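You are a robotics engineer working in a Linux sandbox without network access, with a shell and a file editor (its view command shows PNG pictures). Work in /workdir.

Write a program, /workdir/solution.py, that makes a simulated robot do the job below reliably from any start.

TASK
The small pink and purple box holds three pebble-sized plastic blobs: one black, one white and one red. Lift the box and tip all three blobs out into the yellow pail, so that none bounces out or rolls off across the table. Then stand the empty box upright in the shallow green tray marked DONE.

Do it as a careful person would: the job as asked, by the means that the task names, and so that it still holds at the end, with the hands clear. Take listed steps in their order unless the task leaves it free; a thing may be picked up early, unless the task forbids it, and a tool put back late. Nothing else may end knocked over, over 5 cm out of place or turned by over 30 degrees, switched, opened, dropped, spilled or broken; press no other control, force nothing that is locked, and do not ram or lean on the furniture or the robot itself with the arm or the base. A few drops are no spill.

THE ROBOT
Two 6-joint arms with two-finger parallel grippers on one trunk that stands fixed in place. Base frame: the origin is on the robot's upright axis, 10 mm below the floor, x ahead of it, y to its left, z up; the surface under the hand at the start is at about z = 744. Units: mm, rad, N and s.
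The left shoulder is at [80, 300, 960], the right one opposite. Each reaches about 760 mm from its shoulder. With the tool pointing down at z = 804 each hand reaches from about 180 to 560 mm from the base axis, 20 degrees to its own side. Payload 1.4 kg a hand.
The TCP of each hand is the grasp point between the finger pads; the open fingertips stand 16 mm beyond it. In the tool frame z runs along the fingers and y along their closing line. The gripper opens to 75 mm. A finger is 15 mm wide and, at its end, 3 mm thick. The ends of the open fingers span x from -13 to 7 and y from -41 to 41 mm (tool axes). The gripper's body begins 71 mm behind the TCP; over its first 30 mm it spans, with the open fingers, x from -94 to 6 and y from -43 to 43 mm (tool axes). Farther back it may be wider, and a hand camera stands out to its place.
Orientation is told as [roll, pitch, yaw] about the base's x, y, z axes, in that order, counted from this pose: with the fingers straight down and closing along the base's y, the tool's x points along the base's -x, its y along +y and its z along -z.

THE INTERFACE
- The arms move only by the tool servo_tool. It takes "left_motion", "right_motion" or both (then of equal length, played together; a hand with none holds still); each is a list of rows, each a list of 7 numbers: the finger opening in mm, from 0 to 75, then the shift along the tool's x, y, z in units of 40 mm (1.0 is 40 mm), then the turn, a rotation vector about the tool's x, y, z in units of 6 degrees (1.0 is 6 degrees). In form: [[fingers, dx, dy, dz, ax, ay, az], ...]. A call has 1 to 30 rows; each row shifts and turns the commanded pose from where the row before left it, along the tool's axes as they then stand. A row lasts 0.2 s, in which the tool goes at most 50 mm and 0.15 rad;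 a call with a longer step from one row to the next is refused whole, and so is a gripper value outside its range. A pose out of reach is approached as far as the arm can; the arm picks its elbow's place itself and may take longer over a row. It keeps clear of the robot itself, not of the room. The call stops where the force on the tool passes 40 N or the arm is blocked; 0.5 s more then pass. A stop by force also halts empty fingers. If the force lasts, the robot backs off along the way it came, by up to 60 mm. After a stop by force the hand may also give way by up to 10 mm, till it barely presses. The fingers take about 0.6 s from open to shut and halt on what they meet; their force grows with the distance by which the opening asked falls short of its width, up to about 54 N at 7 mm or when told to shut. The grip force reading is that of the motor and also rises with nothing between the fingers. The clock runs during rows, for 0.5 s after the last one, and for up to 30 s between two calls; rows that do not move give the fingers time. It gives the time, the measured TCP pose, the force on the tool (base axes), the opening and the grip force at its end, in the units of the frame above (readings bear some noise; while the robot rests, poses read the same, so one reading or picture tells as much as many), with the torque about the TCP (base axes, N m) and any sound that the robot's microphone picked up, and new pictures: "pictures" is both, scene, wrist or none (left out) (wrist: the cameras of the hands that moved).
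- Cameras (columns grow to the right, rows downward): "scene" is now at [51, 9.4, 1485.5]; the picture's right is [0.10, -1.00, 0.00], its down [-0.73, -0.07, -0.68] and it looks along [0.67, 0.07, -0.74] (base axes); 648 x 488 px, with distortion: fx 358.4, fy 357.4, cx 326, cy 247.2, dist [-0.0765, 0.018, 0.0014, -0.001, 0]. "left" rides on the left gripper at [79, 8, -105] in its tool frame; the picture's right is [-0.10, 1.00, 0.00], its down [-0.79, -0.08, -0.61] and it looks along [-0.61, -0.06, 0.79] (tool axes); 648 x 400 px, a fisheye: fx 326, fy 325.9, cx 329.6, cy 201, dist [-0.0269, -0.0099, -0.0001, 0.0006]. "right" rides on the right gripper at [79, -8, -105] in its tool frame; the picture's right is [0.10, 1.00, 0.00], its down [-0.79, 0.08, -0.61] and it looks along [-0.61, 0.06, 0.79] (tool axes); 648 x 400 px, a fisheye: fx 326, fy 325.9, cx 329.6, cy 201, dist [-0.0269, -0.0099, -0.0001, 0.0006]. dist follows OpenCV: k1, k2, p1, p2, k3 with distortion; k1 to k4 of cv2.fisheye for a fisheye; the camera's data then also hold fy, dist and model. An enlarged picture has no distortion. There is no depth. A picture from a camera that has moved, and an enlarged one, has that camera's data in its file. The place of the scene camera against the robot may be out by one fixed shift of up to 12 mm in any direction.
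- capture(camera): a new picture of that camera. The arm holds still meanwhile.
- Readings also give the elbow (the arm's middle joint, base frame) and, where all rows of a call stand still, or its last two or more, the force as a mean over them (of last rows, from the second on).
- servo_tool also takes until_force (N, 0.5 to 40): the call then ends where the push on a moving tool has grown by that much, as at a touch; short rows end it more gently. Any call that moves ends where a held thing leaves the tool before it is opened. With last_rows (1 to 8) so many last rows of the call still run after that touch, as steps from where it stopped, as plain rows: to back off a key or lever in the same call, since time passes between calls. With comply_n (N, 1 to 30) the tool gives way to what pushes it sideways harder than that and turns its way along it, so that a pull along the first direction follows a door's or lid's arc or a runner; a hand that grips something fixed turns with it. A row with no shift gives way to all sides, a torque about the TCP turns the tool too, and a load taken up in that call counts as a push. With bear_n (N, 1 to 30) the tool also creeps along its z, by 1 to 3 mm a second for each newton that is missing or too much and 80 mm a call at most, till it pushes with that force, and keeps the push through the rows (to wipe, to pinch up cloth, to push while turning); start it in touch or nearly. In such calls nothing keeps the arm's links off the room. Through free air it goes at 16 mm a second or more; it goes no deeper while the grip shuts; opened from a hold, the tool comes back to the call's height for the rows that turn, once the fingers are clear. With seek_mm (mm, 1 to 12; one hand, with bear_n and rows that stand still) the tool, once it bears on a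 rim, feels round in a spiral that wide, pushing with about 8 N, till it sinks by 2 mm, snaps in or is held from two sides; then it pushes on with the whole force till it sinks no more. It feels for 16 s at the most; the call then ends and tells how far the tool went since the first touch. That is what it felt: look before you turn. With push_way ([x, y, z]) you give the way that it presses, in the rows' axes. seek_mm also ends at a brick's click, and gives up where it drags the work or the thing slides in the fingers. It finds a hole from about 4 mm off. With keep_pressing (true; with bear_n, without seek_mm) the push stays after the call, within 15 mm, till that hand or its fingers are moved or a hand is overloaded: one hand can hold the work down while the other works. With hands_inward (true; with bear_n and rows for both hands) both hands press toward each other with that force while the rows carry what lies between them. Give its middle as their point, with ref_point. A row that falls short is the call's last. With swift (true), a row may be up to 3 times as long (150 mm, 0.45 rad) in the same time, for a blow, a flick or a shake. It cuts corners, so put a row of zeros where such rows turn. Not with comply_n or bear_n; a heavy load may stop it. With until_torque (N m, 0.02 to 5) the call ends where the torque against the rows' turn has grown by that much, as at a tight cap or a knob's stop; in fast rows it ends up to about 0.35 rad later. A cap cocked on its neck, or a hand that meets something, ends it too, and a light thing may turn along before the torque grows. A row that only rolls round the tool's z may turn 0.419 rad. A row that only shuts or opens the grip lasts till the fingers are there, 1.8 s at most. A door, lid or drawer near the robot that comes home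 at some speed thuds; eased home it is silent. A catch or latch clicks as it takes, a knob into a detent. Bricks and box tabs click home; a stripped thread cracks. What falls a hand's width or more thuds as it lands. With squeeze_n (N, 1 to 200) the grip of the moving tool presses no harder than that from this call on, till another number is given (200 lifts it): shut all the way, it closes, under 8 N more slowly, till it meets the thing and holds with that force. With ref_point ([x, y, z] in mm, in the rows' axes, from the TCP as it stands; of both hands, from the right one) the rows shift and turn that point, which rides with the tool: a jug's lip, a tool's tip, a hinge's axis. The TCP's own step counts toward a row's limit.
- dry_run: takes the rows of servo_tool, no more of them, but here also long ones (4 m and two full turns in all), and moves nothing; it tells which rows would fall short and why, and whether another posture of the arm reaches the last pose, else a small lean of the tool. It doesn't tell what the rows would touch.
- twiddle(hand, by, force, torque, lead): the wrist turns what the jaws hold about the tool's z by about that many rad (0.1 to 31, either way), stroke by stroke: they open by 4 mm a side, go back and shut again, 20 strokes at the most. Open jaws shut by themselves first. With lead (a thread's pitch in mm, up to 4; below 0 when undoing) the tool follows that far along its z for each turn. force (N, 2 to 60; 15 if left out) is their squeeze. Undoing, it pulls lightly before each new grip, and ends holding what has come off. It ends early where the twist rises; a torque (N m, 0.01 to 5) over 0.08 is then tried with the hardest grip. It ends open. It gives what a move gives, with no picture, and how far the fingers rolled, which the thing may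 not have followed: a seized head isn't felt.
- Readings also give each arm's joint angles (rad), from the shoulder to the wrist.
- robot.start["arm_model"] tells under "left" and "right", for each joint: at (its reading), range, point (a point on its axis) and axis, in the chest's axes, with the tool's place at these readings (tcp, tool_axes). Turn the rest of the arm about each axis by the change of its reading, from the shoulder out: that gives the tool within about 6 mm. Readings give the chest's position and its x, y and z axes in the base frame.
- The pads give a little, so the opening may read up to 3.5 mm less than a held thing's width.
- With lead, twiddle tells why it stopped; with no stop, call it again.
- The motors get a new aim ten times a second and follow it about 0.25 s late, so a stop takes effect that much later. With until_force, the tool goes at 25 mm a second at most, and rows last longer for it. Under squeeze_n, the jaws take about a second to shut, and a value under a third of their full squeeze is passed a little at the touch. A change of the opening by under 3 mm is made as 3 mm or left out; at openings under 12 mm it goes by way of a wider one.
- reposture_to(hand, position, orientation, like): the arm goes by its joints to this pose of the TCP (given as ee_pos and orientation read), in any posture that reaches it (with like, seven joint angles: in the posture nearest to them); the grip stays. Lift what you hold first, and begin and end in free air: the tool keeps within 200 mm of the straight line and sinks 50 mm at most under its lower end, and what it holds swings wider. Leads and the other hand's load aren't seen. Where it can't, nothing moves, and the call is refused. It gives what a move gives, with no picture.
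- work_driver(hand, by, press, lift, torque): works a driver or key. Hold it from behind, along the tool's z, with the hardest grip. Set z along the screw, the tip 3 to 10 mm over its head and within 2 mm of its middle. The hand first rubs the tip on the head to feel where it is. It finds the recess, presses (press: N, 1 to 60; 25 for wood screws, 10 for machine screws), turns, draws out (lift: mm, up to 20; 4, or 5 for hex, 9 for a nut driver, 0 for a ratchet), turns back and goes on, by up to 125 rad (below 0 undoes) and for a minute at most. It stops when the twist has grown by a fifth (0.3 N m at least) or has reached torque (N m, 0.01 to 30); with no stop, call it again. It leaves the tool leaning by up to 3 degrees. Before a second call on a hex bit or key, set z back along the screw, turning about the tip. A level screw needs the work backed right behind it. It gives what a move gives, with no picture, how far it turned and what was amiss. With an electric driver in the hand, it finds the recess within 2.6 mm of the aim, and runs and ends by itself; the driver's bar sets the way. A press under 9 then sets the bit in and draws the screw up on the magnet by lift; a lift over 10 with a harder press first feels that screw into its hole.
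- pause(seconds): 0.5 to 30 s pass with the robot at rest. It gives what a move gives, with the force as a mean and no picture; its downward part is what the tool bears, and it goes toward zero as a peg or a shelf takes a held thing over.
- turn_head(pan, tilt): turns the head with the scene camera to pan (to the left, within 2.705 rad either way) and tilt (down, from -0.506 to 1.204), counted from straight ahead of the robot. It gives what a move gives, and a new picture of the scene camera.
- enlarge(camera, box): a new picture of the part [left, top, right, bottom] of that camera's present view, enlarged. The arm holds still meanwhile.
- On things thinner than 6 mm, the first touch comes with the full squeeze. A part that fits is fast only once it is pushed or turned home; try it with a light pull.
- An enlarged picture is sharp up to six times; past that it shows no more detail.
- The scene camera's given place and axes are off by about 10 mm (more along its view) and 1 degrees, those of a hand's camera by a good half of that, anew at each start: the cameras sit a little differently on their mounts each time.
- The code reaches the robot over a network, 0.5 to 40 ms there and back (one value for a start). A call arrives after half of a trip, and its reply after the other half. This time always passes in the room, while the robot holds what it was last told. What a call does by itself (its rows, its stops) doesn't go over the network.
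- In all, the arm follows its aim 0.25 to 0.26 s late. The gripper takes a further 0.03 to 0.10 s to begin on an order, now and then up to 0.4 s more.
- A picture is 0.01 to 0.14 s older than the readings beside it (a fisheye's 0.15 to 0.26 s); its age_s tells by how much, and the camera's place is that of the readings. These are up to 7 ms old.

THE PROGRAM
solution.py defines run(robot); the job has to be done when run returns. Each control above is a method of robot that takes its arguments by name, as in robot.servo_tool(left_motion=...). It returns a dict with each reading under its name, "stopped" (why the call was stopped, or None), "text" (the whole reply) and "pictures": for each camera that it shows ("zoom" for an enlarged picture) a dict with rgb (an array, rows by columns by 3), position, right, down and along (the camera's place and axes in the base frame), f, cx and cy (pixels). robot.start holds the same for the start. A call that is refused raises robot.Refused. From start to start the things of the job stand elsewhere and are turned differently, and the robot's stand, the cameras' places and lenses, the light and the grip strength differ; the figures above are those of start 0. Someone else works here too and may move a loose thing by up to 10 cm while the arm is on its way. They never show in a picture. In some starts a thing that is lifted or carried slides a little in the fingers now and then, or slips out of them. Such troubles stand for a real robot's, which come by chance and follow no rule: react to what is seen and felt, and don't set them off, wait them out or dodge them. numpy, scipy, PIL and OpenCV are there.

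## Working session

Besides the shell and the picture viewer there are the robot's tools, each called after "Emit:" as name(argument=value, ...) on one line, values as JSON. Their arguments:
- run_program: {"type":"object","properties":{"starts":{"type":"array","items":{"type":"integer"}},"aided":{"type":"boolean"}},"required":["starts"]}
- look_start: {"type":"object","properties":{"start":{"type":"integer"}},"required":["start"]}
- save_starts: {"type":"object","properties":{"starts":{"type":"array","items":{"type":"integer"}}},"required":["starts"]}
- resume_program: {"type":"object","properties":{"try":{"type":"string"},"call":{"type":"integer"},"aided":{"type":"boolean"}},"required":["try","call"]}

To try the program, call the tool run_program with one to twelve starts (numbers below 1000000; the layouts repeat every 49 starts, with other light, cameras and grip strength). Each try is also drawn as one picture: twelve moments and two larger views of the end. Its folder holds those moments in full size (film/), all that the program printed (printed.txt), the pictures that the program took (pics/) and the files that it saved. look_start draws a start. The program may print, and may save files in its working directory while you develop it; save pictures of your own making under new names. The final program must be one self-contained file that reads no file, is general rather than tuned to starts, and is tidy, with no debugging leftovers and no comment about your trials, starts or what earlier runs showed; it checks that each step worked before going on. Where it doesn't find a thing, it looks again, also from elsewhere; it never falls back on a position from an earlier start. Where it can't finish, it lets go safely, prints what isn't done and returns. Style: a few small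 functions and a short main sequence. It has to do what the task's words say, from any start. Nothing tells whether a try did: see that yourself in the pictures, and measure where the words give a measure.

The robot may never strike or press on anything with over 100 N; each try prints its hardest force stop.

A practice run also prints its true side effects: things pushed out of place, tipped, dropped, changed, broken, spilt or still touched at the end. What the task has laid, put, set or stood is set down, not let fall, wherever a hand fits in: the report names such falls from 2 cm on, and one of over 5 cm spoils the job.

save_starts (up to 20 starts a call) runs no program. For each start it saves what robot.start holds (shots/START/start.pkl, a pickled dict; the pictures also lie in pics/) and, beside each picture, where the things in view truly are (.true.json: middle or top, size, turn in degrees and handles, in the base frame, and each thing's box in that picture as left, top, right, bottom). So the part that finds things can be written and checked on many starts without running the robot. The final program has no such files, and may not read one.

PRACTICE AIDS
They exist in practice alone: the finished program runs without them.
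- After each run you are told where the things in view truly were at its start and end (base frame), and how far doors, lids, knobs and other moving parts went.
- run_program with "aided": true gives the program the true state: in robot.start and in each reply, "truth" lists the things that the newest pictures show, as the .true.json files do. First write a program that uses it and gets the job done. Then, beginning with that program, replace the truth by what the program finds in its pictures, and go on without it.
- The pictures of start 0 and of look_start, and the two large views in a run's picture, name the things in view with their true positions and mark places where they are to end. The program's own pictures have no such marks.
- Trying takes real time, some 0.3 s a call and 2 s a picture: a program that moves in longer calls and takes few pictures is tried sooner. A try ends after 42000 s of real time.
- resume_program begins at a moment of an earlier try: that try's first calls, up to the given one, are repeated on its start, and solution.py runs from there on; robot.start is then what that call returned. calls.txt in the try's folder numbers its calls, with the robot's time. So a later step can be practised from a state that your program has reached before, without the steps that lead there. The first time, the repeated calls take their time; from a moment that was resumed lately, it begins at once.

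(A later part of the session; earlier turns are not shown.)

```bash
cd /workdir/dev; cat p2.py
```

```text
# ---------------------------------------------------------------- the arms

class Setback(Exception):
    """A step did not work; look again and retry it."""


class NotSeen(Setback):
    """A hand's camera does not show the thing where it should be."""


SIDE = {"left": 1, "right": -1}
DOWN = np.diag([-1.0, 1.0, -1.0])
UPPER_ARM, FOREARM, ELBOW_BEND, WRIST_LINK = 264.0, 252.2, 0.2402, 74.0
WRIST = np.array([-44.0, 0.0, -166.3])
OPEN, AJAR, SHUT = 75, 64, 0
# Balls (x, y, z, radius) that enclose the hand with its camera, and the box.
HAND_BALLS = np.array([(86, 0, -114, 20), (45, 0, -116, 10), (-44, 0, -110, 35), (-44, 0, -166, 38), (-80, 0, -95, 18)]
                      + [(x, side * y, z, r) for side in (1, -1) for x, y, z, r in
                         ((-85, 48, -64, 13), (-3, 48, -58, 14), (-44, 44, -42, 15), (0, 38, 6, 6))], float)
BOX_BALLS = grid([-29, 0, 29], [-16, 16], [-9, -29], [11.0])


def tool_pose(place):
    """Pose of the tool from x, y, z, yaw, roll and its forward lean."""
    return frame(place[..., :3], about(2, place[..., 3]) @ about(0, place[..., 4]) @ about(1, -place[..., 5]) @ DOWN)


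def tool_place(pose):
    return np.r_[pose[:3, 3], Rotation.from_matrix(pose[:3, :3] @ DOWN).as_euler("ZXY") * [1, 1, -1]]


def grip(lean):
    """The tool in the box's axes, across its width, with the fingers leaning that many degrees forward."""
    return tool_pose(np.array([0, 0, np.interp(lean, [-35, -20, 0], [-4, -10, -12]), 0, 0, lean * DEG]))


def shoulder(hand):
    return np.array([60.0, 300.0 * SIDE[hand], 960.0])


def posture(hand, tool):
    """For tool poses: the joints' slack (1 is ample, 0 a limit), the wrist motor's balls, the shoulder's angle."""
    wrist = carried(tool, [WRIST])[..., 0, :]
    x, y, z = np.moveaxis(wrist - shoulder(hand), -1, 0)
    swing = np.arctan2(y, x)
    axes = about(2, -swing) @ tool[..., :3, :3]
    sideways = np.arcsin(np.clip(axes[..., 1, 2], -1, 1))
    link = np.arctan2(axes[..., 0, 2], axes[..., 2, 2]) % (2 * np.pi)
    out, up = np.hypot(x, y) - 20 - WRIST_LINK * np.sin(link), z - WRIST_LINK * np.cos(link)
    stretch = np.hypot(out, up)
    bend = np.arccos(np.clip((stretch ** 2 - UPPER_ARM ** 2 - FOREARM ** 2) / (2 * UPPER_ARM * FOREARM), -1, 1))
    raised = np.arctan2(out, up) - np.arctan2(FOREARM * np.sin(bend), UPPER_ARM + FOREARM * np.cos(bend))
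    pitch = link - raised - bend - ELBOW_BEND
    hinge = about(1, link)[..., 0]
    roll = np.arctan2((axes[..., 1] * hinge).sum(-1), (axes[..., 0] * hinge).sum(-1))
    slack = np.stack([(515 - stretch) / 30, (stretch - 150) / 50, (1.53 - abs(pitch)) / 0.15,
                      (1.4 - abs(sideways)) / 0.3, (2.05 - abs(roll)) / 0.25, (1.6 - abs(swing)) / 0.2], -1)
    motor = (about(2, swing) @ -hinge[..., None])[..., 0]
    return slack, wrist[..., None, :] + motor[..., None, :] * [[40], [75]], raised


def friction_lag(hand, before, after):
    """Where the shoulder's friction leaves the tool, from its aim, at the end of a move between two places."""
    last_bit = (after - before) / max(np.linalg.norm((after - before) * np.repeat([1, 300], 3)) / 40, 1)
    sense = np.sign(np.diff(posture(hand, tool_pose(np.array([after - last_bit, after])))[2]))
    reach = after[:3] - shoulder(hand)
    return -0.012 * sense * np.cross(unit(np.cross(UP, reach)), reach)


class Arm:
    """One arm with its camera. Its poses are in terms of its own readings."""

    def __init__(self, robot, hand):
        self.robot, self.hand, self.reading = robot, hand, robot.start
        self.aim, self.lag = self.pose(), np.zeros(3)
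        self.fingers = OPEN
        self.load = self.lean = self.width = None  # the box in tool axes; the lean and width of the grip on it
        self.mount, self.mount_fit = np.eye(4), 0.35  # corrects the camera's place on the tool
        self.white = View(robot.start["pictures"][hand]).white
        self.calibrate(robot.start["pictures"][hand])

    def pose(self):
        turn = Rotation.from_euler("xyz", self.reading[self.hand + "_orientation"]).as_matrix()
        return frame(self.reading[self.hand + "_ee_pos"], turn @ DOWN)

    def opening(self):
        return self.reading[self.hand + "_opening"]

    def grips_box(self):
        return -6 < self.opening() - self.width < 4

    def send(self, steps, **options):
        """Play steps: shifts in mm and turns in rad, in tool axes."""
        rows = np.c_[[self.fingers] * len(steps), steps / np.repeat([40, 6 * DEG], 3)].tolist()
        for first in range(0, len(rows), 30):
            self.reading = self.robot.servo_tool(**{self.hand + "_motion": rows[first:first + 30]}, **options)
            if self.load is not None and not self.grips_box():
                self.aim, self.load = self.pose(), None
                raise Setback("the box slipped out of the fingers")
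            if self.reading["stopped"]:
                self.aim = self.pose()
                raise Setback(self.reading["stopped"])

    def follow(self, places, speed):
        """Go through the places at that many mm a row, easing in and out."""
        places = np.array([tool_place(self.pose()), *places])
        lag = friction_lag(self.hand, *places[-2:])
        places[0], self.lag = tool_place(shifted(self.aim, lag - self.lag)), lag
        legs = np.diff(places, axis=0)
        lengths = np.maximum(np.linalg.norm(legs[:, :3], axis=1), 300 * np.linalg.norm(legs[:, 3:], axis=1))
        marks = np.r_[0, np.cumsum(lengths + 1e-6)]
        count = int(marks[-1] / speed) + 3
        paces = np.minimum(np.minimum(np.arange(count), np.arange(count)[::-1]) + 1, 3)
        stops = np.r_[0, np.cumsum(paces)] * marks[-1] / paces.sum()
        poses = tool_pose(np.stack([np.interp(stops, marks, column) for column in places.T], -1))
        steps = np.linalg.inv(poses[:-1]) @ poses[1:]
        self.aim = poses[-1]
        self.send(np.c_[steps[:, :3, 3], Rotation.from_matrix(steps[:, :3, :3]).as_rotvec()])
        distance, angle = apart(self.aim, self.pose())
        if distance > 40 or angle > 10 * DEG:
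            self.aim = self.pose()
            raise Setback(f"the {self.hand} arm fell short")
        # The soft joints rest off their aim; the next move makes up for most of that.
        self.aim = tool_pose(0.3 * tool_place(self.aim) + 0.7 * tool_place(self.pose()))

    def move(self, pose, speed=15, within=None):
        """Go straight to the pose; with `within`, correct until the readings are that many mm from it."""
        for _ in range(4):
            self.follow([tool_place(pose)], speed)
            if within is None or apart(pose, self.pose())[0] < within:
                return

    def touch_down(self):
        """Sink gently until the load rests on something, then ease off."""
        for _ in range(2):
            before = self.pose()
            self.send(np.zeros((18, 6)), bear_n=3, push_way=(-UP @ before[:3, :3]).tolist())
            self.aim = shifted(self.pose(), -10 * UP)
            if (before - self.pose())[2, 3] < 42:
                return self.move(self.pose())
        raise Setback("there is nothing under the box")

    def set_fingers(self, opening):
        self.fingers = opening
        self.send(np.zeros((5, 6)), squeeze_n=25)

    def calibrate(self, picture):
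        """Learn how the camera sits on the tool from where it sees the open fingers."""
        if self.mount_fit < 0.9 and self.opening() > OPEN - 1:
            view = View(picture, self.white)
            guess = view.search(FINGERS, self.pose(), (26, 26, 0), 2)
            seen, fit = view.refine(FINGERS, guess, (8, 8, 8, 0.008, 0.008, 0.008), (5, 4, 3, 2, 2))
            if fit > self.mount_fit:
                self.mount, self.mount_fit = np.linalg.inv(seen) @ self.pose(), fit
            dbg("mount " + self.hand, view, FINGERS, seen, fit, self.pose())  #D

    def look(self):
        self.send(np.zeros((1, 6)), pictures="wrist")
        picture = self.reading["pictures"][self.hand]
        self.calibrate(picture)
        view = View(picture, self.white, self.pose() @ self.mount @ np.linalg.inv(self.pose()))
        if self.load is not None:
            self.check_load(view)
            finger = FINGER_EDGE - [0, 12.5, 0]
            for body in (corners(BOX, self.load), finger, finger * [1, -1, 1]):
                view.hidden |= view.cover(carried(self.pose(), body), 8)
        return view

    def check_load(self, view):
        """Measure how the box lies in the fingers, if it no longer lies as it did."""
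        box, looks = self.pose() @ self.load, (HELD_BOX, GLARING_BOX)
        old_fit = max(view.refine(look, box, (0.3, 0.3, 0.3, 0.005, 0.005, 0.005), (2, 2))[1] for look in looks)
        dbg("load0", view, HELD_BOX, box, old_fit, box)  #D
        if old_fit < 0.8:
            guess = view.search(HELD_BOX, shifted(box, -12 * UP), (18, 3, 18), 3, (-10, 0, 10), axis=1)
            fits = [view.refine(look, pose, (5, 1.5, 5, 0.02, 0.1, 0.02)) for look in looks for pose in (guess, box)]
            seen, fit = max(fits, key=lambda fit: fit[1] - apart(fit[0], box)[0] / 80)
            edge_on = (view.eye - seen[:3, 3]) @ seen[:3, 2] < 25
            dbg("load1", view, HELD_BOX, seen, fit, box)  #D
            if not edge_on and fit > max(old_fit + 0.15, min(0.5 + 2 * apart(seen, box)[1], 0.85)):
                log("load taken")  #D
                self.load = np.linalg.inv(self.pose()) @ seen

    def holds_well(self):
        slid, turned = apart(np.linalg.inv(self.load), grip(self.lean))
        return slid < (9 if self.lean in POURING_LEANS else 15) and turned < 9 * DEG

    def holding_at(self, box):
        """The tool pose that brings the held box to that pose."""
        return box @ np.linalg.inv(self.load)


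# ---------------------------------------------------------------- the table and what is on it

CELL = 4
MAP_X, MAP_Y = np.arange(180, 920, CELL), np.arange(-640, 640, CELL)
BLOCKED = 100.0


def penalty(slack):
    """Cost of the slacks along the last axis: none when ample, prohibitive below zero."""
    return (3 * np.clip(1 - slack, 0, None) ** 2 + BLOCKED * (slack < 0)).sum(-1)


def cells(points):
    return (points[..., 1::-1] - [MAP_Y[0], MAP_X[0]]) / CELL


def look_up(chart, points):
    index = np.clip(np.rint(cells(points)).astype(int), 0, [len(MAP_Y) - 1, len(MAP_X) - 1])
    return chart[index[..., 1], index[..., 0]]


def distance_to(mask):
    return CELL * cv2.distanceTransform(np.uint8(~mask), cv2.DIST_L2, 5)


class Room:
    """What the scene camera tells: where the things stand and where the table is bare."""

    def __init__(self, robot):
        self.robot, self.poses = robot, {}
        self.offset = np.zeros(3)  # from the scene camera's places to those of the arms' readings
        self.view = self.bare = self.clutter = None
        self.toppled = False  # whether the box has been found fallen over

    def update(self, reply, things):
        """Note where the picture shows the things; gives those that it shows."""
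        self.view = View(reply["pictures"]["scene"])
        seen = []
        for thing in things:
            pose, fit = self.view.find(thing, TABLE, 0.01)
            dbg("scene", self.view, thing, pose, fit, self.poses.get(thing))  #D
            if fit > 0.6:
                self.poses[thing] = self.on_table(thing, pose)
                seen.append(thing)
        return seen

    def on_table(self, thing, pose):
        """The pose on the same line of sight in which the thing stands level on the table."""
        sight = pose[:3, 3] - self.view.eye
        place = self.view.eye + sight * (TABLE + thing.height - self.view.eye[2]) / sight[2]
        return frame(place, about(2, np.arctan2(pose[1, 0], pose[0, 0])))

    def glance(self, things):
        return self.update(self.robot.capture(camera="scene"), things)

    def survey(self, things):
        """Find the things, turning the head until all are seen, and chart the table. Gives those that are not seen.

        These are left for a hand's camera to seek: where they were last seen, or where the box's colours show.
        """
        missing = set(things)
        for pan, tilt in ((0.05, 0.98), (0.4, 0.9), (-0.4, 0.9), (0.0, 1.05)):
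            if missing:
                missing -= set(self.update(self.robot.turn_head(pan=pan, tilt=tilt), things))
        if BOX in missing:
            _, pose, fit = self.view.find_fallen(TABLE, 0.01)
            dbg("guess", self.view, _.shape, pose, fit, None)  #D
            if fit > 0.55:
                self.poses[BOX] = self.on_table(BOX, pose)
        if missing - set(self.poses):
            raise Setback("cannot see the " + " or the ".join(thing.name for thing in missing))
        self.chart(things)
        return missing

    def chart(self, things):
        """Chart how far each place is from anything but bare table, and from large unknown things."""
        pixels = self.view.project(grid(MAP_X, MAP_Y, [TABLE])).reshape(len(MAP_X), len(MAP_Y), 2)
        top = np.log(cv2.GaussianBlur(sample(self.view.rgb, pixels), (0, 0), 1) + 12)
        light = top.mean(2)
        coloured = (np.ptp(top, axis=2) > 0.2) & (light < np.log(235))
        edged = np.hypot(*np.gradient(light)) > 0.09
        plain = cv2.morphologyEx(np.uint8(~coloured & ~edged & self.view.shows(pixels)), cv2.MORPH_OPEN, np.ones((5, 5)))
        labels = cv2.connectedComponents(plain)[1]
        ring = 75 * about(2, np.arange(0, 360, 10) * DEG)[..., 0]
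        beside = np.concatenate([look_up(labels, self.poses[thing][:3, 3] + ring) for thing in things])
        table = np.isin(labels, np.flatnonzero(np.bincount(beside) > 4)) & (labels > 0)
        known = np.zeros_like(table)
        for thing in things:
            known |= sample(self.view.cover(corners(thing, self.poses[thing]), 4), pixels) > 0
        beyond_edge = np.maximum.accumulate(cv2.dilate(np.uint8(table), np.ones((1, 101))), axis=0)
        beyond_edge = cv2.erode(beyond_edge, np.ones((31, 1))) > 0
        unknown = np.uint8(~table & beyond_edge & ~known)
        self.bare = distance_to(~table)
        self.clutter = distance_to(cv2.morphologyEx(unknown, cv2.MORPH_OPEN, np.ones((13, 13))) > 0)
        self.top = top  #D

    def place(self, thing):
        """Where the thing is for the arms."""
        return shifted(self.poses[thing], self.offset)

    def beside(self, thing, points):
        """How far the points are from the thing, seen from above."""
        local = ((points - self.poses[thing][:3, 3]) @ self.poses[thing][:3, :3])[..., :2]
        if thing is PAIL:
            return np.linalg.norm(local, axis=-1) - PAIL.radius
        return np.linalg.norm(np.maximum(np.abs(local) - ((100, 50) if thing is TRAY else (38, 25)), 0), axis=-1)

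    def strain(self, arm, tool, avoid, load=None):
        """Cost of tool poses: nearness to the joints' limits, the table, clutter and the things to avoid."""
        slack, motor, _ = posture(arm.hand, tool)
        balls, radii = [motor, carried(tool, HAND_BALLS[:, :3])], [38, 38, *HAND_BALLS[:, 3]]
        if load is not None:
            balls, radii = balls + [carried(tool @ load, BOX_BALLS[:, :3])], [*radii, *BOX_BALLS[:, 3]]
        balls = np.concatenate(balls, -2) - self.offset
        heights = balls[..., 2] - TABLE

        def gap(beside, height):
            return (np.hypot(np.maximum(beside, 0), np.maximum(heights - height, 0)) - radii).min(-1, keepdims=True)

        cost = penalty(slack) + penalty(gap(0, 0) / 12) + 4 * penalty(gap(look_up(self.clutter, balls), 90).clip(0) / 30)
        for thing in avoid:
            clearance = gap(self.beside(thing, balls), thing.height)
            if thing is TRAY:
                cost += 4 * penalty(clearance.clip(0) / 30)
            else:
                cost += penalty(clearance.clip(0) / 45) + 4 * (3 - clearance[..., 0]).clip(0)
        return cost

    def route(self, arm, goal, avoid):
        """Places along an easy way to the goal: up, across by a detour if need be, and down."""
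        start, end = tool_place(arm.aim), tool_place(goal)
        detours = np.arange(-180, 181, 60)
        dx, dy, rise, turned, leaned = grid(detours, detours, [0, 35, 70, 120, 160], [0.1, 0.5, 0.9], [0.2, 0.7]).T
        paths = start + np.array([0, 0, 0.5, 1, 1])[:, None] * (end - start) * np.ones((len(dx), 1, 1))
        paths[:, 2, :2] += np.c_[dx, dy]
        paths[:, 2, 3::2] = start[3::2] + np.c_[turned, leaned] * (end - start)[3::2]
        paths[:, 1:4, 2] = np.maximum(paths[:, 1:4, 2], min(start[2], end[2]) + rise[:, None])
        legs = np.diff(paths, axis=1)
        leg, share = np.divmod(np.r_[0.5, np.arange(1, 3.1, 0.125), 3.5], 1)
        probes = paths[:, leg.astype(int)] + share[:, None] * legs[:, leg.astype(int)]
        strains = self.strain(arm, tool_pose(probes), avoid, arm.load)
        lengths = np.linalg.norm(legs * np.repeat([1, 100], 3), axis=-1).sum(1)
        drops = (probes[..., 2].mean(1) - TABLE) * (arm.load is not None)
        best = np.argmin(strains.max(1) + 3 * strains.mean(1) + lengths / 300 + drops / 100)
        log("route", arm.hand, dx[best], dy[best], rise[best], turned[best], leaned[best], strains[best].max().round(1))  #D
        if strains[best].max() > strains[best, [0, -1]].max() + BLOCKED / 2:
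            raise Setback(f"no clear way for the {arm.hand} arm")
        return paths[best, 1:]


# ---------------------------------------------------------------- choosing grips and places

Way = namedtuple("Way", "cost arm lean box")  # a grip, and the pose of the box at which it is used
POURING_LEANS = (-35, -30, -25, -20)
CARRYING_LEANS = (0, 10, 20, 30)
TURNING_LEANS = (50, -40)  # taken with one and left with the other, a fallen box makes a quarter turn
SHIFTING_LEANS = (15, -5)
LOOK_HEIGHT = 70
LIP = np.array([-37.0, 0.0, 0.0])
# Stations of the pour: tilt in degrees, and mm of the lip past the pail's middle and above its rim.
# The blobs slide out backward, toward the hand, so the lip goes past the middle.
APPROACH = ((72, -45, 55), (82, 5, 30), (90, 21, 19))
POUR = tuple((tilt, 21, np.interp(tilt, [92, 104], [17, 12])) for tilt in (*range(92, 115, 2), 117, 120))
RETREAT = ((116, 18, 24), (102, 15, 34), (88, 0, 44), (68, -60, 55))
CHECKED_TILTS = (96, 102, 108)  # beyond these the pail hides the box from the hand's camera
TRAY_LOOKOUTS = frame([[-100, 70, 60], [-100, -70, 60]])  # off the box's seat: here it does not hide the tray


def cheapest(ways):
    return min(ways, key=lambda way: way.cost)


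def tipping(hand, load, pail, station):
    """The tool's pose at a station of the pour. While no blob can fall yet, a stretched arm stays short of it."""
    tilt, past, above = station
    lips = grid(past - np.arange(0, max(3 * (99 - tilt), 1), 3), [0], [above])
    tools = pail @ frame(lips, about(1, -tilt * DEG)) @ frame(-LIP) @ np.linalg.inv(load)
    return tools[np.minimum(posture(hand, tools)[0][:, 0], 0.5).argmax()]


def faced_pail(room, arm):
    """The pail's pose, with its x axis pointing away from that arm's shoulder."""
    middle = room.place(PAIL)[:3, 3]
    x, y, _ = middle - shoulder(arm.hand)
    return frame(middle, about(2, np.arctan2(y, x)))


def reach_costs(room, arm, tools, avoid=(PAIL, TRAY)):
    """Cost of coming down to these tool poses."""
    return room.strain(arm, tools, avoid) + room.strain(arm, shifted(tools, LOOK_HEIGHT * UP), avoid)


def grip_costs(room, arm, lean, boxes, avoid=(PAIL, TRAY)):
    """Cost of taking or leaving the box at these poses with this grip."""
    return reach_costs(room, arm, boxes @ grip(lean), avoid) + abs(lean - 12) / 50


def ways_to_pour(room, arms):
    ways = []
    for arm, lean in product(arms, POURING_LEANS):
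        load = np.linalg.inv(grip(lean))
        tools = np.array([tipping(arm.hand, load, faced_pail(room, arm), station) for station in APPROACH + POUR])
        ways.append(Way(room.strain(arm, tools, (PAIL, TRAY)).max(), arm, lean, tools[0] @ load))
    return ways


def ways_to_stow(room, arms):
    along, yaw = grid(np.arange(-40, 41, 10), np.arange(0, 360, 10)).T
    askew = np.interp(np.abs((yaw + 90) % 180 - 90), [0, 10, 20, 30, 70, 80, 90], [0, 0.6, 2.5, 8, 8, 4, 2.5])
    boxes = room.place(TRAY) @ frame(along[:, None] * [1, 0, 0] + 11 * UP, about(2, yaw * DEG))
    ways = []
    for arm, lean in product(arms, CARRYING_LEANS):
        costs = grip_costs(room, arm, lean, boxes, (PAIL,)) + askew + (along / 40) ** 2
        costs += room.strain(arm, boxes[:, None] @ TRAY_LOOKOUTS @ grip(lean), (PAIL,)).min(1)
        ways.append(Way(costs.min(), arm, lean, boxes[costs.argmin()]))
    return ways


def way_to_take(room, arm, lean):
    """The better of the two ways round to take the standing box with this grip."""
    boxes = room.place(BOX) @ BOTH_WAYS
    costs = grip_costs(room, arm, lean, boxes)
    return Way(costs.min(), arm, lean, boxes[costs.argmin()])


def bare_places(room, height):
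    """Level poses, turned every way, at that height over the bare table; and a cost where they are cramped."""
    spots = grid(np.arange(260, 640, 15), np.arange(-330, 400, 15), [TABLE + height])
    space = np.min([look_up(room.bare, spots), room.beside(PAIL, spots), room.beside(TRAY, spots)], 0) - BOX.radius - 12
    if space.max() <= 0:
        raise Setback("no bare place on the table to change the grip")
    poses = frame(spots[space > 0, None] + room.offset, about(2, np.arange(0, 360, 15) * DEG))
    return poses, penalty(space[space > 0, None, None] / 40)


def way_to_relay(room, firsts, seconds):
    """The first grip and bare place where the box is best left for one of the second grips."""
    boxes, cramped = bare_places(room, BOX.height)

    def costs(way):
        trip = np.linalg.norm(boxes[..., :2, 3] - way.box[:2, 3], axis=-1)
        return way.cost + grip_costs(room, way.arm, way.lean, boxes) + (trip / 400) ** 2

    onward = np.min([costs(way) for way in sorted(seconds, key=lambda way: way.cost)[:4]], axis=0)
    onward = np.minimum(onward, np.roll(onward, 12, axis=1)) + cramped
    ways = []
    for way in sorted(firsts, key=lambda way: way.cost)[:3]:
        total = costs(way) + onward
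        ways.append(way._replace(cost=total.min(), box=boxes.reshape(-1, 4, 4)[total.argmin()]))
    return cheapest(ways)


def edge_grip(stance, lean):
    """The tool in a fallen box's axes, at the upper edge of the face that is to come up."""
    return tool_pose(np.array([12 - stance.length / 2, 0, -12, np.pi * (lean < 0), 0, lean * DEG]))


def way_to_raise(room, arms, stance):
    """The best grip on the fallen box: one that can turn it, or else one that can take it to a better place."""
    ways, boxes = [], room.place(BOX) @ BOTH_WAYS[:1 if stance is ON_END else 2]
    for arm, lean, box in product(arms, TURNING_LEANS + SHIFTING_LEANS, boxes):
        cost = reach_costs(room, arm, box @ edge_grip(stance, lean)) + 6 * (lean in SHIFTING_LEANS)
        ways.append(Way(cost, arm, lean, box))
    log("turns", [(w.arm.hand[0], w.lean, round(float(w.cost), 1)) for w in ways if w.cost < 100])  #D
    return cheapest(ways)


def way_to_leave(room, arm, stance):
    """Where the box is best left in that stance, for its next turn."""
    places, cramped = bare_places(room, stance.shape.height)
    boxes = places @ stance.box @ BOTH_WAYS[:, None, None]
    costs = reach_costs(room, arm, arm.holding_at(boxes)) + cramped
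    costs += np.min([reach_costs(room, arm, places @ edge_grip(stance, lean)) for lean in TURNING_LEANS], axis=0)
    costs += np.linalg.norm((boxes - arm.pose())[..., :2, 3] / 400, axis=-1) ** 2
    log("leave", costs.min())  #D
    return Way(costs.min(), arm, arm.lean, boxes.reshape(-1, 4, 4)[costs.argmin()])
```

```bash
cd /workdir/dev; cat p3.py
```

```text
# ---------------------------------------------------------------- the steps of the job

def park(arm):
    """Lift the hand clear and draw it back to its own side, out of the scene camera's way."""
    if arm.load is None and arm.fingers == SHUT:
        arm.set_fingers(min(arm.opening() + 15, OPEN))  # frees what they pinch, without spreading inside the box
    here, lean = tool_place(arm.aim), 6 if arm.load is None else max(arm.lean, -10)
    rest = np.array([250, 400 * SIDE[arm.hand], 940, 0.45 * SIDE[arm.hand], 0, lean * DEG])
    if np.linalg.norm(here[:3] - rest[:3]) > 30:
        lifted = np.r_[here[:2], max(here[2], TABLE + 100), here[3:]]
        drawn = np.r_[here[:2] + 60 * unit(shoulder(arm.hand)[:2] - here[:2]), max(here[2] + 20, TABLE + 170), here[3:]]
        arm.follow([lifted, drawn, rest], 40 if arm.load is None else 25)
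    if arm.load is None and arm.fingers != OPEN:
        arm.set_fingers(OPEN)


def spot(view, thing, guess, span, rise=26):
    """The thing's exact pose in a hand's picture, at most `span` mm from the guess and `rise` mm higher or lower."""
    turns, twist = ([0], 0.001) if thing is PAIL else ([-thing.yaw_step, 0, thing.yaw_step], 0.2)
    near = view.search(thing, guess, (span, span, min(span, rise)), max(2, span // 9), turns)
    pose, fit = view.refine(thing, near, (10, 10, rise / 2, 0.05, 0.05, twist), (8, 5, 3, 2, 2))
    dbg(thing.name, view, thing, pose, fit, guess)  #D
    if fit < (0.55 if thing is BOX else 0.4):
        raise NotSeen(f"the {thing.name} is not where it was")
    return pose


def reconcile(room, arm, box):
    """A hand found the box off its place: either it was moved, or the cameras disagree by that much."""
    if not room.glance((BOX,)):
        park(arm)
        room.survey((BOX, PAIL, TRAY))
    room.offset = (box - room.poses[BOX])[:3, 3].clip(-50, 50)
    log("reconciled", arm.hand, room.offset)  #D


def come_over(room, arms, arm, tool):
    """Bring that arm's empty hand above the tool pose, with the other out of its way. Gives what its camera shows."""
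    for other in arms:
        if other is not arm:
            park(other)
    arm.follow(room.route(arm, shifted(tool, LOOK_HEIGHT * UP), (BOX, PAIL, TRAY)), 35)
    return arm.look()


def close_on(room, arm, stance, box, hold):
    """Aim with the hand's camera, sink round the box and grip it. Gives where it stands."""
    for _ in range(3):
        arm.move(box @ shifted(hold, 38 * UP), within=3)
        box, before = spot(arm.look(), stance.shape, box, 18), box
        if apart(box, before)[0] < 6:
            break
    if room.beside(PAIL, box[:3, 3] - room.offset) < 80:
        arm.set_fingers(AJAR)
    arm.move(box @ hold, speed=8, within=2.5)
    arm.set_fingers(SHUT)
    arm.width = stance.width
    if not arm.grips_box():
        raise Setback("the fingers missed the box")
    return box


def take(room, arms, way):
    """Come over the standing box and, if it is in its place, grip and lift it."""
    arm, hold = way.arm, grip(way.lean)
    box = spot(come_over(room, arms, arm, way.box @ hold), BOX, way.box, 62)
    if np.linalg.norm((box - way.box)[:2, 3]) > 22:
        return reconcile(room, arm, box)
    room.offset += (box - way.box)[:3, 3] * [0.7, 0.7, 0]
    box = close_on(room, arm, UPRIGHT, box, hold)
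    room.offset[2] += (box - way.box)[2, 3]
    arm.load, arm.lean = np.linalg.inv(hold), way.lean
    arm.move(shifted(arm.pose(), 25 * UP), speed=8, within=8)
    arm.look()
    if not arm.holds_well():
        lower_and_release(room, arm, box)


def lower_and_release(room, arm, box):
    """Lower the box until it stands, open the fingers and lift them off it. Gives where it was left."""
    arm.move(shifted(arm.holding_at(box), 18 * UP), speed=5)
    arm.touch_down()
    log("touch", (arm.pose() - arm.holding_at(box))[:3, 3], arm.reading[arm.hand + "_force"])  #D
    room.poses[BOX] = shifted(box, -room.offset)
    box, arm.load = arm.pose() @ arm.load, None
    arm.set_fingers(AJAR)
    arm.move(shifted(arm.pose(), LOOK_HEIGHT * UP), speed=12)
    arm.set_fingers(OPEN)
    return box


def set_down(room, way):
    arm = way.arm
    arm.follow(room.route(arm, shifted(arm.holding_at(way.box), 30 * UP), (PAIL, TRAY)), 25)
    arm.look()
    lower_and_release(room, arm, way.box)


def fetch(room, arms, ways_for):
    """Get the box into one of the grips that `ways_for` offers, changing the grip on the table if need be."""
    for _ in range(12):
        holder = next((arm for arm in arms if arm.load is not None), None)
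        room.glance((PAIL, TRAY) if holder else (BOX, PAIL, TRAY))
        ways = [way for way in ways_for(room, arms) if way.cost < BLOCKED]
        log("ways", [(w.arm.hand[0], w.lean, round(float(w.cost), 1)) for w in ways])  #D
        if not ways:
            raise Setback("neither arm reaches there")
        if holder:
            for way in ways:
                if way.arm is holder and way.lean == holder.lean and holder.holds_well():
                    return way
            set_down(room, way_to_relay(room, [Way(0, holder, holder.lean, holder.pose())], ways))
            continue
        direct = [way_to_take(room, way.arm, way.lean) for way in ways]
        direct = cheapest(first._replace(cost=first.cost + way.cost) for first, way in zip(direct, ways))
        relay = way_to_relay(room, [way_to_take(room, arm, lean) for arm in arms for lean in CARRYING_LEANS], ways)
        way = direct if direct.cost < relay.cost + 6 else way_to_take(room, relay.arm, relay.lean)
        log("take", way.arm.hand, way.lean, round(way.cost, 1), "direct", round(direct.cost, 1), "relay", round(relay.cost, 1))  #D
        if way.cost > BLOCKED:
            raise Setback("neither hand can get at the box")
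        take(room, arms, way)
    raise Setback("could not get a fitting grip on the box")


def tilt_over(arm, pail):
    """By how many degrees the held box is tilted against the pail."""
    return np.arccos((arm.pose() @ arm.load)[:3, 2] @ pail[:3, 2]) / DEG


def pour(arm, pail):
    """Tilt the box in small steps about its lip, which is kept just above the pail's opening, and back."""
    try:
        for station in APPROACH[1:] + POUR:
            if station[0] > tilt_over(arm, pail):
                tool = tipping(arm.hand, arm.load, pail, station)
                arm.move(tool, speed=7, within=4 if station in APPROACH else 9)
                log("lip", station, carried(np.linalg.inv(pail) @ arm.pose() @ arm.load, [LIP])[0])  #D
                if apart(tool, arm.pose())[0] > 14:
                    raise Setback("cannot hold the box over the pail")
            if station in APPROACH:
                pail = spot(arm.look(), PAIL, pail, 18)
            elif station[0] in CHECKED_TILTS:
                with suppress(NotSeen):
                    pail = spot(arm.look(), PAIL, pail, 6)
    finally:
        if arm.load is not None:
            back = [station for station in RETREAT[:-1] if station[0] < tilt_over(arm, pail)] + [RETREAT[-1]]
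            arm.follow([tool_place(tipping(arm.hand, arm.load, pail, station)) for station in back], 12)


def empty_box(room, arms):
    way = fetch(room, arms, ways_to_pour)
    arm = way.arm
    arm.follow(room.route(arm, arm.holding_at(way.box), (PAIL, TRAY)), 20)
    view = arm.look()
    view.shows_blobs(arm.pose() @ arm.load)  #D
    pour(arm, spot(view, PAIL, faced_pail(room, arm), 62))
    view = arm.look()
    dbg("empty", view, BOX, arm.pose() @ arm.load, 1, None)  #D
    if view.shows_blobs(arm.pose() @ arm.load):
        raise Setback("the box is not empty yet")


def stow_box(room, arms):
    way = fetch(room, arms, ways_to_stow)
    arm, tray = way.arm, room.place(TRAY)
    seat = np.linalg.inv(tray) @ way.box
    lookout = min(arm.holding_at(way.box @ TRAY_LOOKOUTS),
                  key=lambda tool: room.strain(arm, tool, (PAIL,), arm.load) + apart(tool, arm.pose())[0] / 300)
    arm.follow(room.route(arm, lookout, (PAIL, TRAY)), 25)
    tray = spot(arm.look(), TRAY, tray, 62, rise=8)
    arm.move(arm.holding_at(tray @ shifted(seat, 42 * UP)), speed=10, within=4)
    tray = spot(arm.look(), TRAY, tray, 12, rise=8)
    box = lower_and_release(room, arm, tray @ seat)
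    view = arm.look()
    seated = np.linalg.inv(spot(view, TRAY, tray, 18, rise=8)) @ spot(view, BOX, box, 18)
    log("final", seated[:3, 3], np.arccos(seated[2, 2]) / DEG)  #D
    if seated[2, 2] < np.cos(10 * DEG) or (np.abs(seated[:3, 3]) > [75, 35, 22]).any():
        raise Setback("the box does not stand upright in the tray")


def examine(room, arms):
    """Look at the box from near by, note where it is and tell how it rests."""
    way = cheapest(way_to_take(room, arm, lean) for arm in arms for lean in CARRYING_LEANS)
    view = come_over(room, arms, way.arm, shifted(way.box @ grip(way.lean), 30 * UP))
    view.hidden = 1 - view.cover(corners(BOX, way.box), 150)
    stance, pose, fit = UPRIGHT, *view.find(BOX, TABLE + room.offset[2], 0.05)
    dbg("examine", view, BOX, pose, fit, None)  #D
    if fit < 0.65:
        stance, pose, fit = view.find_fallen(TABLE + room.offset[2], 0.05)
        dbg("examine", view, stance.shape, pose, fit, None)  #D
        fades = [view.fade(box) for box in pose @ BOTH_WAYS @ stance.box] if fit > 0.5 else [0]
        log("fades", stance.shape.height, fades)  #D
        if max(fades) < 0.3:
            raise NotSeen("cannot make out the box")
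        pose, room.toppled = pose @ BOTH_WAYS[np.argmax(fades)], True
    room.offset[2] = pose[2, 3] - stance.shape.height - TABLE
    room.poses[BOX] = shifted(pose, -room.offset)
    return stance


def turn_over(room, arms, stance):
    """Take the fallen box by an upper edge and set it down a quarter turn nearer to upright."""
    cost, arm, lean, box = way_to_raise(room, arms, stance)
    if cost > BLOCKED / 2:
        raise Setback("neither hand can get at the fallen box")
    hold = edge_grip(stance, lean)
    close_on(room, arm, stance, spot(come_over(room, arms, arm, box @ hold), stance.shape, box, 62), hold)
    arm.load, arm.lean = np.linalg.inv(box @ hold) @ room.place(BOX) @ stance.box, lean
    arm.move(shifted(arm.pose(), 50 * UP), speed=8, within=8)
    set_down(room, way_to_leave(room, arm, stance.next if lean in TURNING_LEANS else stance))


def take_stock(room, arms):
    """Draw the hands back and survey the table afresh. A box that has fallen over is stood up."""
    for _ in range(4):
        for arm in arms:
            park(arm)
        if BOX not in room.survey((BOX, PAIL, TRAY) if all(arm.load is None for arm in arms) else (PAIL, TRAY)):
            return
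        stance = examine(room, arms)
        if stance is UPRIGHT:
            return
        turn_over(room, arms, stance)


def persevere(step, room, arms):
    """Try the step until it works, a few times at the most."""
    for attempt in range(7):
        try:
            if attempt or not room.poses:
                take_stock(room, arms)
            step(room, arms)
            return True
        except (Setback, room.robot.Refused) as setback:
            print("Setback:", setback)
    return False


def let_go(room, arms):
    """Stand a box that is still held on a bare part of the table, and draw the hands back."""
    for arm in arms:
        if arm.load is not None:
            held = [Way(0, arm, arm.lean, arm.pose())]
            set_down(room, way_to_relay(room, held, held))
        park(arm)


def run(robot):
    room, arms = Room(robot), [Arm(robot, hand) for hand in SIDE]
    emptied = persevere(empty_box, room, arms)
    if room.toppled:
        print("Not sure: the box fell over before it was seen empty, so blobs may lie outside the pail.")
    if not emptied:
        print("Not done: the blobs are not all in the pail, and the box is not in the tray.")
    elif not persevere(stow_box, room, arms):
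        print("Not done: the box is not standing in the tray.")
    persevere(let_go, room, arms)
```

```bash
cd /workdir; cat dev/pd.py; ls runs | tail -8; cat runs/020_start197/log.txt | cut -c1-220 | head -120
```

```text
# ---- development harness
import pickle, traceback
np.set_printoptions(precision=1, suppress=True, linewidth=200)
_LOG, _REC, _CALLS, _LAST = [], [], [], {}
def log(*a): _LOG.append(f"[{len(_CALLS)}] " + " ".join(str(x) for x in a))
def dbg(tag, view, thing, pose, fit, guess):
    if pose is None: return log(tag, thing.name, "none")
    _REC.append((len(_CALLS), tag, thing.name + (str(int(thing.height)) if "fallen" in thing.name else ""), pose, fit, guess, view.eye, view.axes, view.white, view.pic, np.packbits(view.hidden)))
    d = "" if guess is None else f"d={pose[:3,3]-guess[:3,3]} r={Rotation.from_matrix(pose[:3,:3]@guess[:3,:3].T).as_rotvec()/DEG}"
    if tag == "load0" and fit >= .8: return
    if tag != "scene" or guess is None or fit < .7 or apart(pose, guess)[0] > 25: log(tag, thing.name, pose[:3, 3], f"fit={fit:.2f}", d)
_vi = View.__init__
def _vinit(self, picture, *a, **k): self.pic = picture; _vi(self, picture, *a, **k)
View.__init__ = _vinit
class _Spy:
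    def __init__(s, r): s._r = r; s.start = r.start; s.Refused = r.Refused
    def __getattr__(s, n):
        def f(**k):
            r = getattr(s._r, n)(**k)
            _CALLS.append((n, k, {a: b for a, b in r.items() if a not in ("pictures",)}))
            if r.get("stopped") and "until_force" not in k: log("STOPPED", r["stopped"])
            if r.get("heard"): log("HEARD", r["heard"])
            return r
        return f
_run = run
_print = print
def print(*a): log("PRINT", *a); _print(*a)
def run(robot):
    try: _run(_Spy(robot))
    except Exception: log(traceback.format_exc()); _print(_LOG[-1][-300:])
    open("log.txt", "w").write("\n".join(_LOG) + "\n"); pickle.dump((_REC, _CALLS), open("rec.pkl", "wb"))
019_start145
019_start146
020_start140
020_start145
020_start197
020_start200
020_start216
020_start219
[0] mount left fingers [398.7 312.2 886. ] fit=0.75 d=[2.4 9.  1.3] r=[-0.3 -0.1  0.3]
[0] mount right fingers [ 394.7 -302.6  889.4] fit=0.87 d=[-1.5 -0.1  5.2] r=[-0.2  0.2  0. ]
[3] scene box [506.2 204.5 775.2] fit=0.95 
[3] scene pail [642.2  93.3 842.2] fit=1.00 
[3] scene tray [ 521.4 -251.   773.1] fit=0.95 
[4] ways [('l', -35, 0.7), ('l', -30, 0.1), ('l', -25, 0.4), ('l', -20, 1.1), ('r', -30, 2.7), ('r', -25, 0.7), ('r', -20, 1.1)]
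[4] take left 20 0.2 direct 336.4 relay 1.5
[4] route left 0.0 0.0 0.0 0.5 0.7 0.0
[6] mount left fingers [505.2 215.4 833.5] fit=0.68 d=[2.6 9.4 2. ] r=[-0.1 -0.   0. ]
[6] box box [476.  210.8 763.3] fit=0.89 d=[-31.6   5.7  -9.7] r=[ 1.7 -1.3 -2.1]
[7] reconciled left [-31.3   5.7  -9.7]
[8] ways [('l', -35, 0.0), ('l', -30, 0.1), ('l', -25, 0.4), ('l', -20, 3.3), ('r', -35, 1.3), ('r', -30, 0.7), ('r', -25, 0.7), ('r', -20, 1.1)]
[8] take left 20 0.2 direct 333.3 relay 1.5
[8] route left 0.0 0.0 0.0 0.5 0.7 0.0
[10] mount left fingers [478.7 220.4 819.1] fit=0.56 d=[1.4 9.8 2.6] r=[-0.  0.  0.]
[10] box box [477.7 209.5 763.1] fit=0.88 d=[ 1.6 -1.5 -0.2] r=[ 2.6  1.  -2.5]
[14] mount left fingers [479.3 218.  791.9] fit=0.51 d=[1.7 9.7 3.5] r=[-0.   0.1  0.1]
[14] box box [476.7 208.  763.2] fit=0.91 d=[-1.  -1.5  0. ] r=[ 1.6 -1.2  0.2]
[20] ways [('l', -35, 0.0), ('l', -30, 0.1), ('l', -25, 0.4), ('l', -20, 3.2), ('r', -35, 1.3), ('r', -30, 0.7), ('r', -25, 0.7), ('r', -20, 1.1)]
[20] route left 0.0 0.0 0.0 0.5 0.7 0.0
[22] load0 box [441.5  79.4 797.2] fit=0.67 d=[0. 0. 0.] r=[0. 0. 0.]
[22] load1 box [444.4  83.4 793.3] fit=0.93 d=[ 2.9  4.  -3.9] r=[ 0.9 -2.2 -0.6]
[22] load taken
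[25] touch [1.1 1.1 2.9] [-3.4, 2.8, -0.2]
[29] scene box [487.4  72.7 742.4] fit=0.86 d=[ 17.4  -2.3 -30.6] r=[ 0.  -0.   2.6]
[29] scene pail [ 684.1 -239.2  807.6] fit=0.17 d=[  35.2 -333.5  -27.4] r=[ 0.  -0.  13.6]
[29] ways [('l', -35, 0.0), ('l', -30, 0.1), ('l', -25, 0.4), ('l', -20, 3.2), ('r', -35, 1.3), ('r', -30, 0.7), ('r', -25, 0.7), ('r', -20, 1.1)]
[29] take left -30 0.9 direct 0.9 relay 1.1
[29] route left 0.0 0.0 0.0 0.5 0.2 0.0
[32] mount left fingers [444.1  65.8 823.3] fit=0.70 d=[ 5.1 -7.7 -0.9] r=[0.1 0.2 0.5]
[32] box box [443.1  75.1 770.1] fit=1.00 d=[4.6 0.5 6.9] r=[ 1.1  0.2 -2.2]
[35] mount left fingers [447.3  65.8 801.4] fit=0.74 d=[ 4.5 -8.4 -1. ] r=[0.1 0.2 0.5]
[35] box box [443.3  74.9 769.5] fit=1.00 d=[ 0.3 -0.1 -0.5] r=[ 0.7 -0.6  0.4]
[41] load0 box [441.5  78.9 786.2] fit=0.49 d=[0. 0. 0.] r=[0. 0. 0.]
[41] load1 box [440.5  77.7 798.8] fit=0.89 d=[-1.  -1.1 12.6] r=[ 1.4 -0.8  0.3]
[41] load taken
[44] touch [2.4 0.  9.5] [-1.8, 0.6, -0.4]
[48] scene box [ 670.7 -416.6  748.6] fit=0.30 d=[ 200.4 -486.5  -24.4] r=[-1.8 -1.1 87.4]
[48] scene pail [677.8  99.  805.2] fit=0.52 d=[ 28.8   4.7 -29.8] r=[ 0.   0.  13.6]
[48] ways [('l', -35, 0.0), ('l', -30, 0.1), ('l', -25, 0.4), ('l', -20, 2.4), ('r', -35, 1.9), ('r', -30, 0.7), ('r', -25, 0.6), ('r', -20, 1.1)]
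[48] take left -30 0.9 direct 0.9 relay 1.1
[48] route left 0.0 0.0 0.0 0.5 0.7 0.0
[50] mount left fingers [446.6  68.5 825.7] fit=0.74 d=[ 4.8 -8.1 -1.6] r=[0.1 0.2 0.4]
[50] box box [444.   74.1 770.1] fit=1.00 d=[ 0.7 -0.8  0.6] r=[ 0.3  0.4 -0.4]
[52] mount left fingers [449.7  63.5 803.3] fit=0.73 d=[ 5.  -8.1 -1.1] r=[0.1 0.2 0.4]
[52] box box [444.4  73.  770.1] fit=1.00 d=[ 0.4 -1.1 -0. ] r=[-0.2  0.6  0.1]
[56] load0 box [443.6  73.7 793.6] fit=0.62 d=[0. 0. 0.] r=[0. 0. 0.]
[56] load1 box [444.1  74.4 801.5] fit=0.87 d=[0.5 0.8 7.9] r=[ 1.9 -1.5 -0.1]
[56] load taken
[57] scene pail [678.3  99.  804.7] fit=0.63 d=[ 29.3   4.7 -30.3] r=[-0.   0.  13.6]
[57] ways [('l', -35, 0.0), ('l', -30, 0.1), ('l', -25, 0.4), ('l', -20, 2.3), ('r', -35, 2.0), ('r', -30, 0.7), ('r', -25, 0.7), ('r', -20, 1.1)]
[57] route left -120.0 60.0 0.0 0.5 0.2 0.2
[60] load0 box [590.7 110.7 919.9] fit=0.50 d=[0. 0. 0.] r=[0. 0. 0.]
[60] load1 box [591.9 110.5 920.5] fit=0.70 d=[ 1.2 -0.2  0.6] r=[ 1.5  3.1 -0.3]
[60] load taken
[60] rough 35.2
[60] pail pail [638.7 100.3 816.9] fit=0.79 d=[ 15.9   1.1 -15.2] r=[ 0.7 -0.5  0. ]
[62] lip (82, 5, 30) [ 2.8 -1.7 28. ]
[63] load0 box [645.1  95.3 881.5] fit=0.71 d=[0. 0. 0.] r=[0. 0. 0.]
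[63] load1 box [644.1  95.3 881.4] fit=0.80 d=[-1.   0.  -0.1] r=[-0.1  0.4  0.2]
[63] pail pail [627.2 100.8 824.6] fit=0.94 d=[-11.5   0.6   7.7] r=[ 1.9 -0.4  0. ]
[65] lip (90, 21, 19) [21.2  1.  18.6]
[66] load0 box [647.   91.8 880.4] fit=0.76 d=[0. 0. 0.] r=[0. 0. 0.]
[66] load1 box [646.5  92.2 880.2] fit=0.78 d=[-0.5  0.4 -0.2] r=[-0.1  0.5  0.2]
[66] pail pail [626.2  97.7 825.9] fit=0.88 d=[-1.  -3.1  1.3] r=[-0.2 -1.1 -0.1]
[67] lip (92, 21, np.float64(17.0)) [21.1  0.6 15.7]
[68] lip (94, 21, np.float64(16.166666666666668)) [20.8  0.1 16.9]
[69] lip (96, 21, np.float64(15.333333333333334)) [23.8 -0.4 18.5]
[70] load0 box [641.7  88.8 881.4] fit=0.78 d=[0. 0. 0.] r=[0. 0. 0.]
[70] load1 box [641.2  88.4 881.1] fit=0.84 d=[-0.5 -0.3 -0.4] r=[-0.3 -1.8  0.5]
[70] pail pail [624.2  99.4 826.1] fit=0.76 d=[-2.   1.7  0.2] r=[-0.5  0.4 -0. ]
[71] lip (100, 21, np.float64(13.666666666666666)) [20.  -1.5 12. ]
[72] lip (102, 21, np.float64(12.833333333333332)) [23.  -1.4 13.6]
[73] HEARD thud
[73] pail pail [625.5 101.3 825.7] fit=0.67 d=[ 1.2  1.9 -0.4] r=[0.1 0.7 0. ]
[74] lip (104, 21, np.float64(12.0)) [21.7  0.1 12.8]
[75] lip (106, 21, np.float64(12.0)) [21.6 -0.6 12.7]
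[76] lip (108, 21, np.float64(12.0)) [21.4 -0.2 11.9]
[77] load0 box [634.   96.1 872.8] fit=0.54 d=[0. 0. 0.] r=[0. 0. 0.]
[77] load1 box [632.2  97.2 870.8] fit=0.59 d=[-1.8  1.  -2. ] r=[-0.6 -0.7 -0.3]
[77] pail pail [625.8 101.6 825.4] fit=0.67 d=[ 0.3  0.3 -0.3] r=[-0.2  0.6  0. ]
[78] lip (110, 21, np.float64(12.0)) [20.6 -0.1 11. ]
[79] lip (112, 21, np.float64(12.0)) [20.8 -0.3 12.2]
[80] lip (114, 21, np.float64(12.0)) [21.2  0.2 12.5]
[81] lip (117, 21, np.float64(12.0)) [21.3  0.2 10.7]
[82] lip (120, 21, np.float64(12.0)) [21.1  0.3 12.5]
[84] load0 box [578.5 117.4 901.8] fit=0.76 d=[0. 0. 0.] r=[0. 0. 0.]
[84] load1 box [588.5 114.6 898.5] fit=0.92 d=[10.  -2.8 -3.3] r=[-2.3 -5.2  0. ]
[84] load taken
[84] empty box [588.5 114.6 898.5] fit=1.00 
[84] rough 5.3
[85] ways [('r', 0, 0.2), ('r', 10, 0.0), ('r', 20, 0.2), ('r', 30, 0.4)]
[85] route left -180.0 0.0 0.0 0.5 0.2 1.2
[91] touch [1.7 1.5 0.3] [-3.6, 6.1, 1.2]
[95] scene box [ 647.2 -408.6  773.2] fit=0.33 d=[ 147.2 -363.6    0.2] r=[ -0.   -0.  116.7]
[95] scene pail [680.7  99.2 802.1] fit=0.74 d=[ 34.2   5.3 -32.9] r=[-0.1 -0.   4.8]
[95] scene tray [ 533.2 -260.7  751.6] fit=0.62 d=[  6.1  -6.8 -13.4] r=[-0.  -0.1  0.8]
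[95] ways [('r', 0, 0.2), ('r', 10, 0.0), ('r', 20, 0.2), ('r', 30, 0.4)]
[95] take right 10 0.1 direct 0.1 relay 0.4
[96] route right 0.0 0.0 0.0 0.5 0.7 0.0
[98] mount right fingers [471.4 -42.  837.2] fit=0.88 d=[-1.9 -1.7  4.9] r=[-0.4  0.1  0. ]
[98] box box [469.6 -29.8 762.8] fit=0.83 d=[-4.  10.8 -7.3] r=[-0.1  0.5  1.7]
[100] mount right fingers [468.8 -32.4 791.4] fit=0.90 d=[-1.9 -1.4  5. ] r=[-0.4 -0.   0. ]
[100] box box [469.9 -28.4 763. ] fit=0.87 d=[0.3 1.4 0.1] r=[ 1.3 -0.6 -0.5]
[105] load0 box [469.4 -27.3 786. ] fit=0.30 d=[0. 0. 0.] r=[0. 0. 0.]
[105] load1 box [473.7 -25.3 788.5] fit=0.80 d=[4.3 2.  2.5] r=[ 0.4 -0.9 -0.5]
[105] load taken
[106] scene tray [ 614.8 -244.3  739.9] fit=0.33 d=[ 90.7  11.5 -25.1] r=[  0.   -0.  -89.7]
[106] ways [('r', 0, 0.2), ('r', 10, 0.0), ('r', 20, 0.2), ('r', 30, 0.4)]
[106] route right 0.0 60.0 0.0 0.5 0.2 0.0
[108] load0 box [ 381.4 -285.9  821.6] fit=0.64 d=[0. 0. 0.] r=[0. 0. 0.]
[108] load1 box [ 378.5 -288.4  824.5] fit=0.94 d=[-3.  -2.5  2.9] r=[-1.8  0.6 -0. ]
[108] load taken
[108] tray tray [ 502.5 -246.2  749. ] fit=0.95 d=[ 7.7 -2.4 -6. ] r=[ 0.5  1.8 -1.3]
[110] tray tray [ 495.1 -243.3  755.4] fit=1.00 d=[-7.4  2.9  6.4] r=[-0.6  0.4 -0.3]
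[113] touch [0.4 1.3 2.5] [-4.6, -0.5, 0.1]
[117] tray tray [ 497.2 -239.7  755.9] fit=0.91 d=[2.1 3.6 0.4] r=[-0.9 -0.5  0.1]
[117] box box [ 493.1 -242.3  766.7] fit=1.00 d=[-2.8 -0.2 -2.2] r=[-1.3 -0.7  1.4]
[117] final [-4.9  2.  10.6] 0.40907883146458285
```

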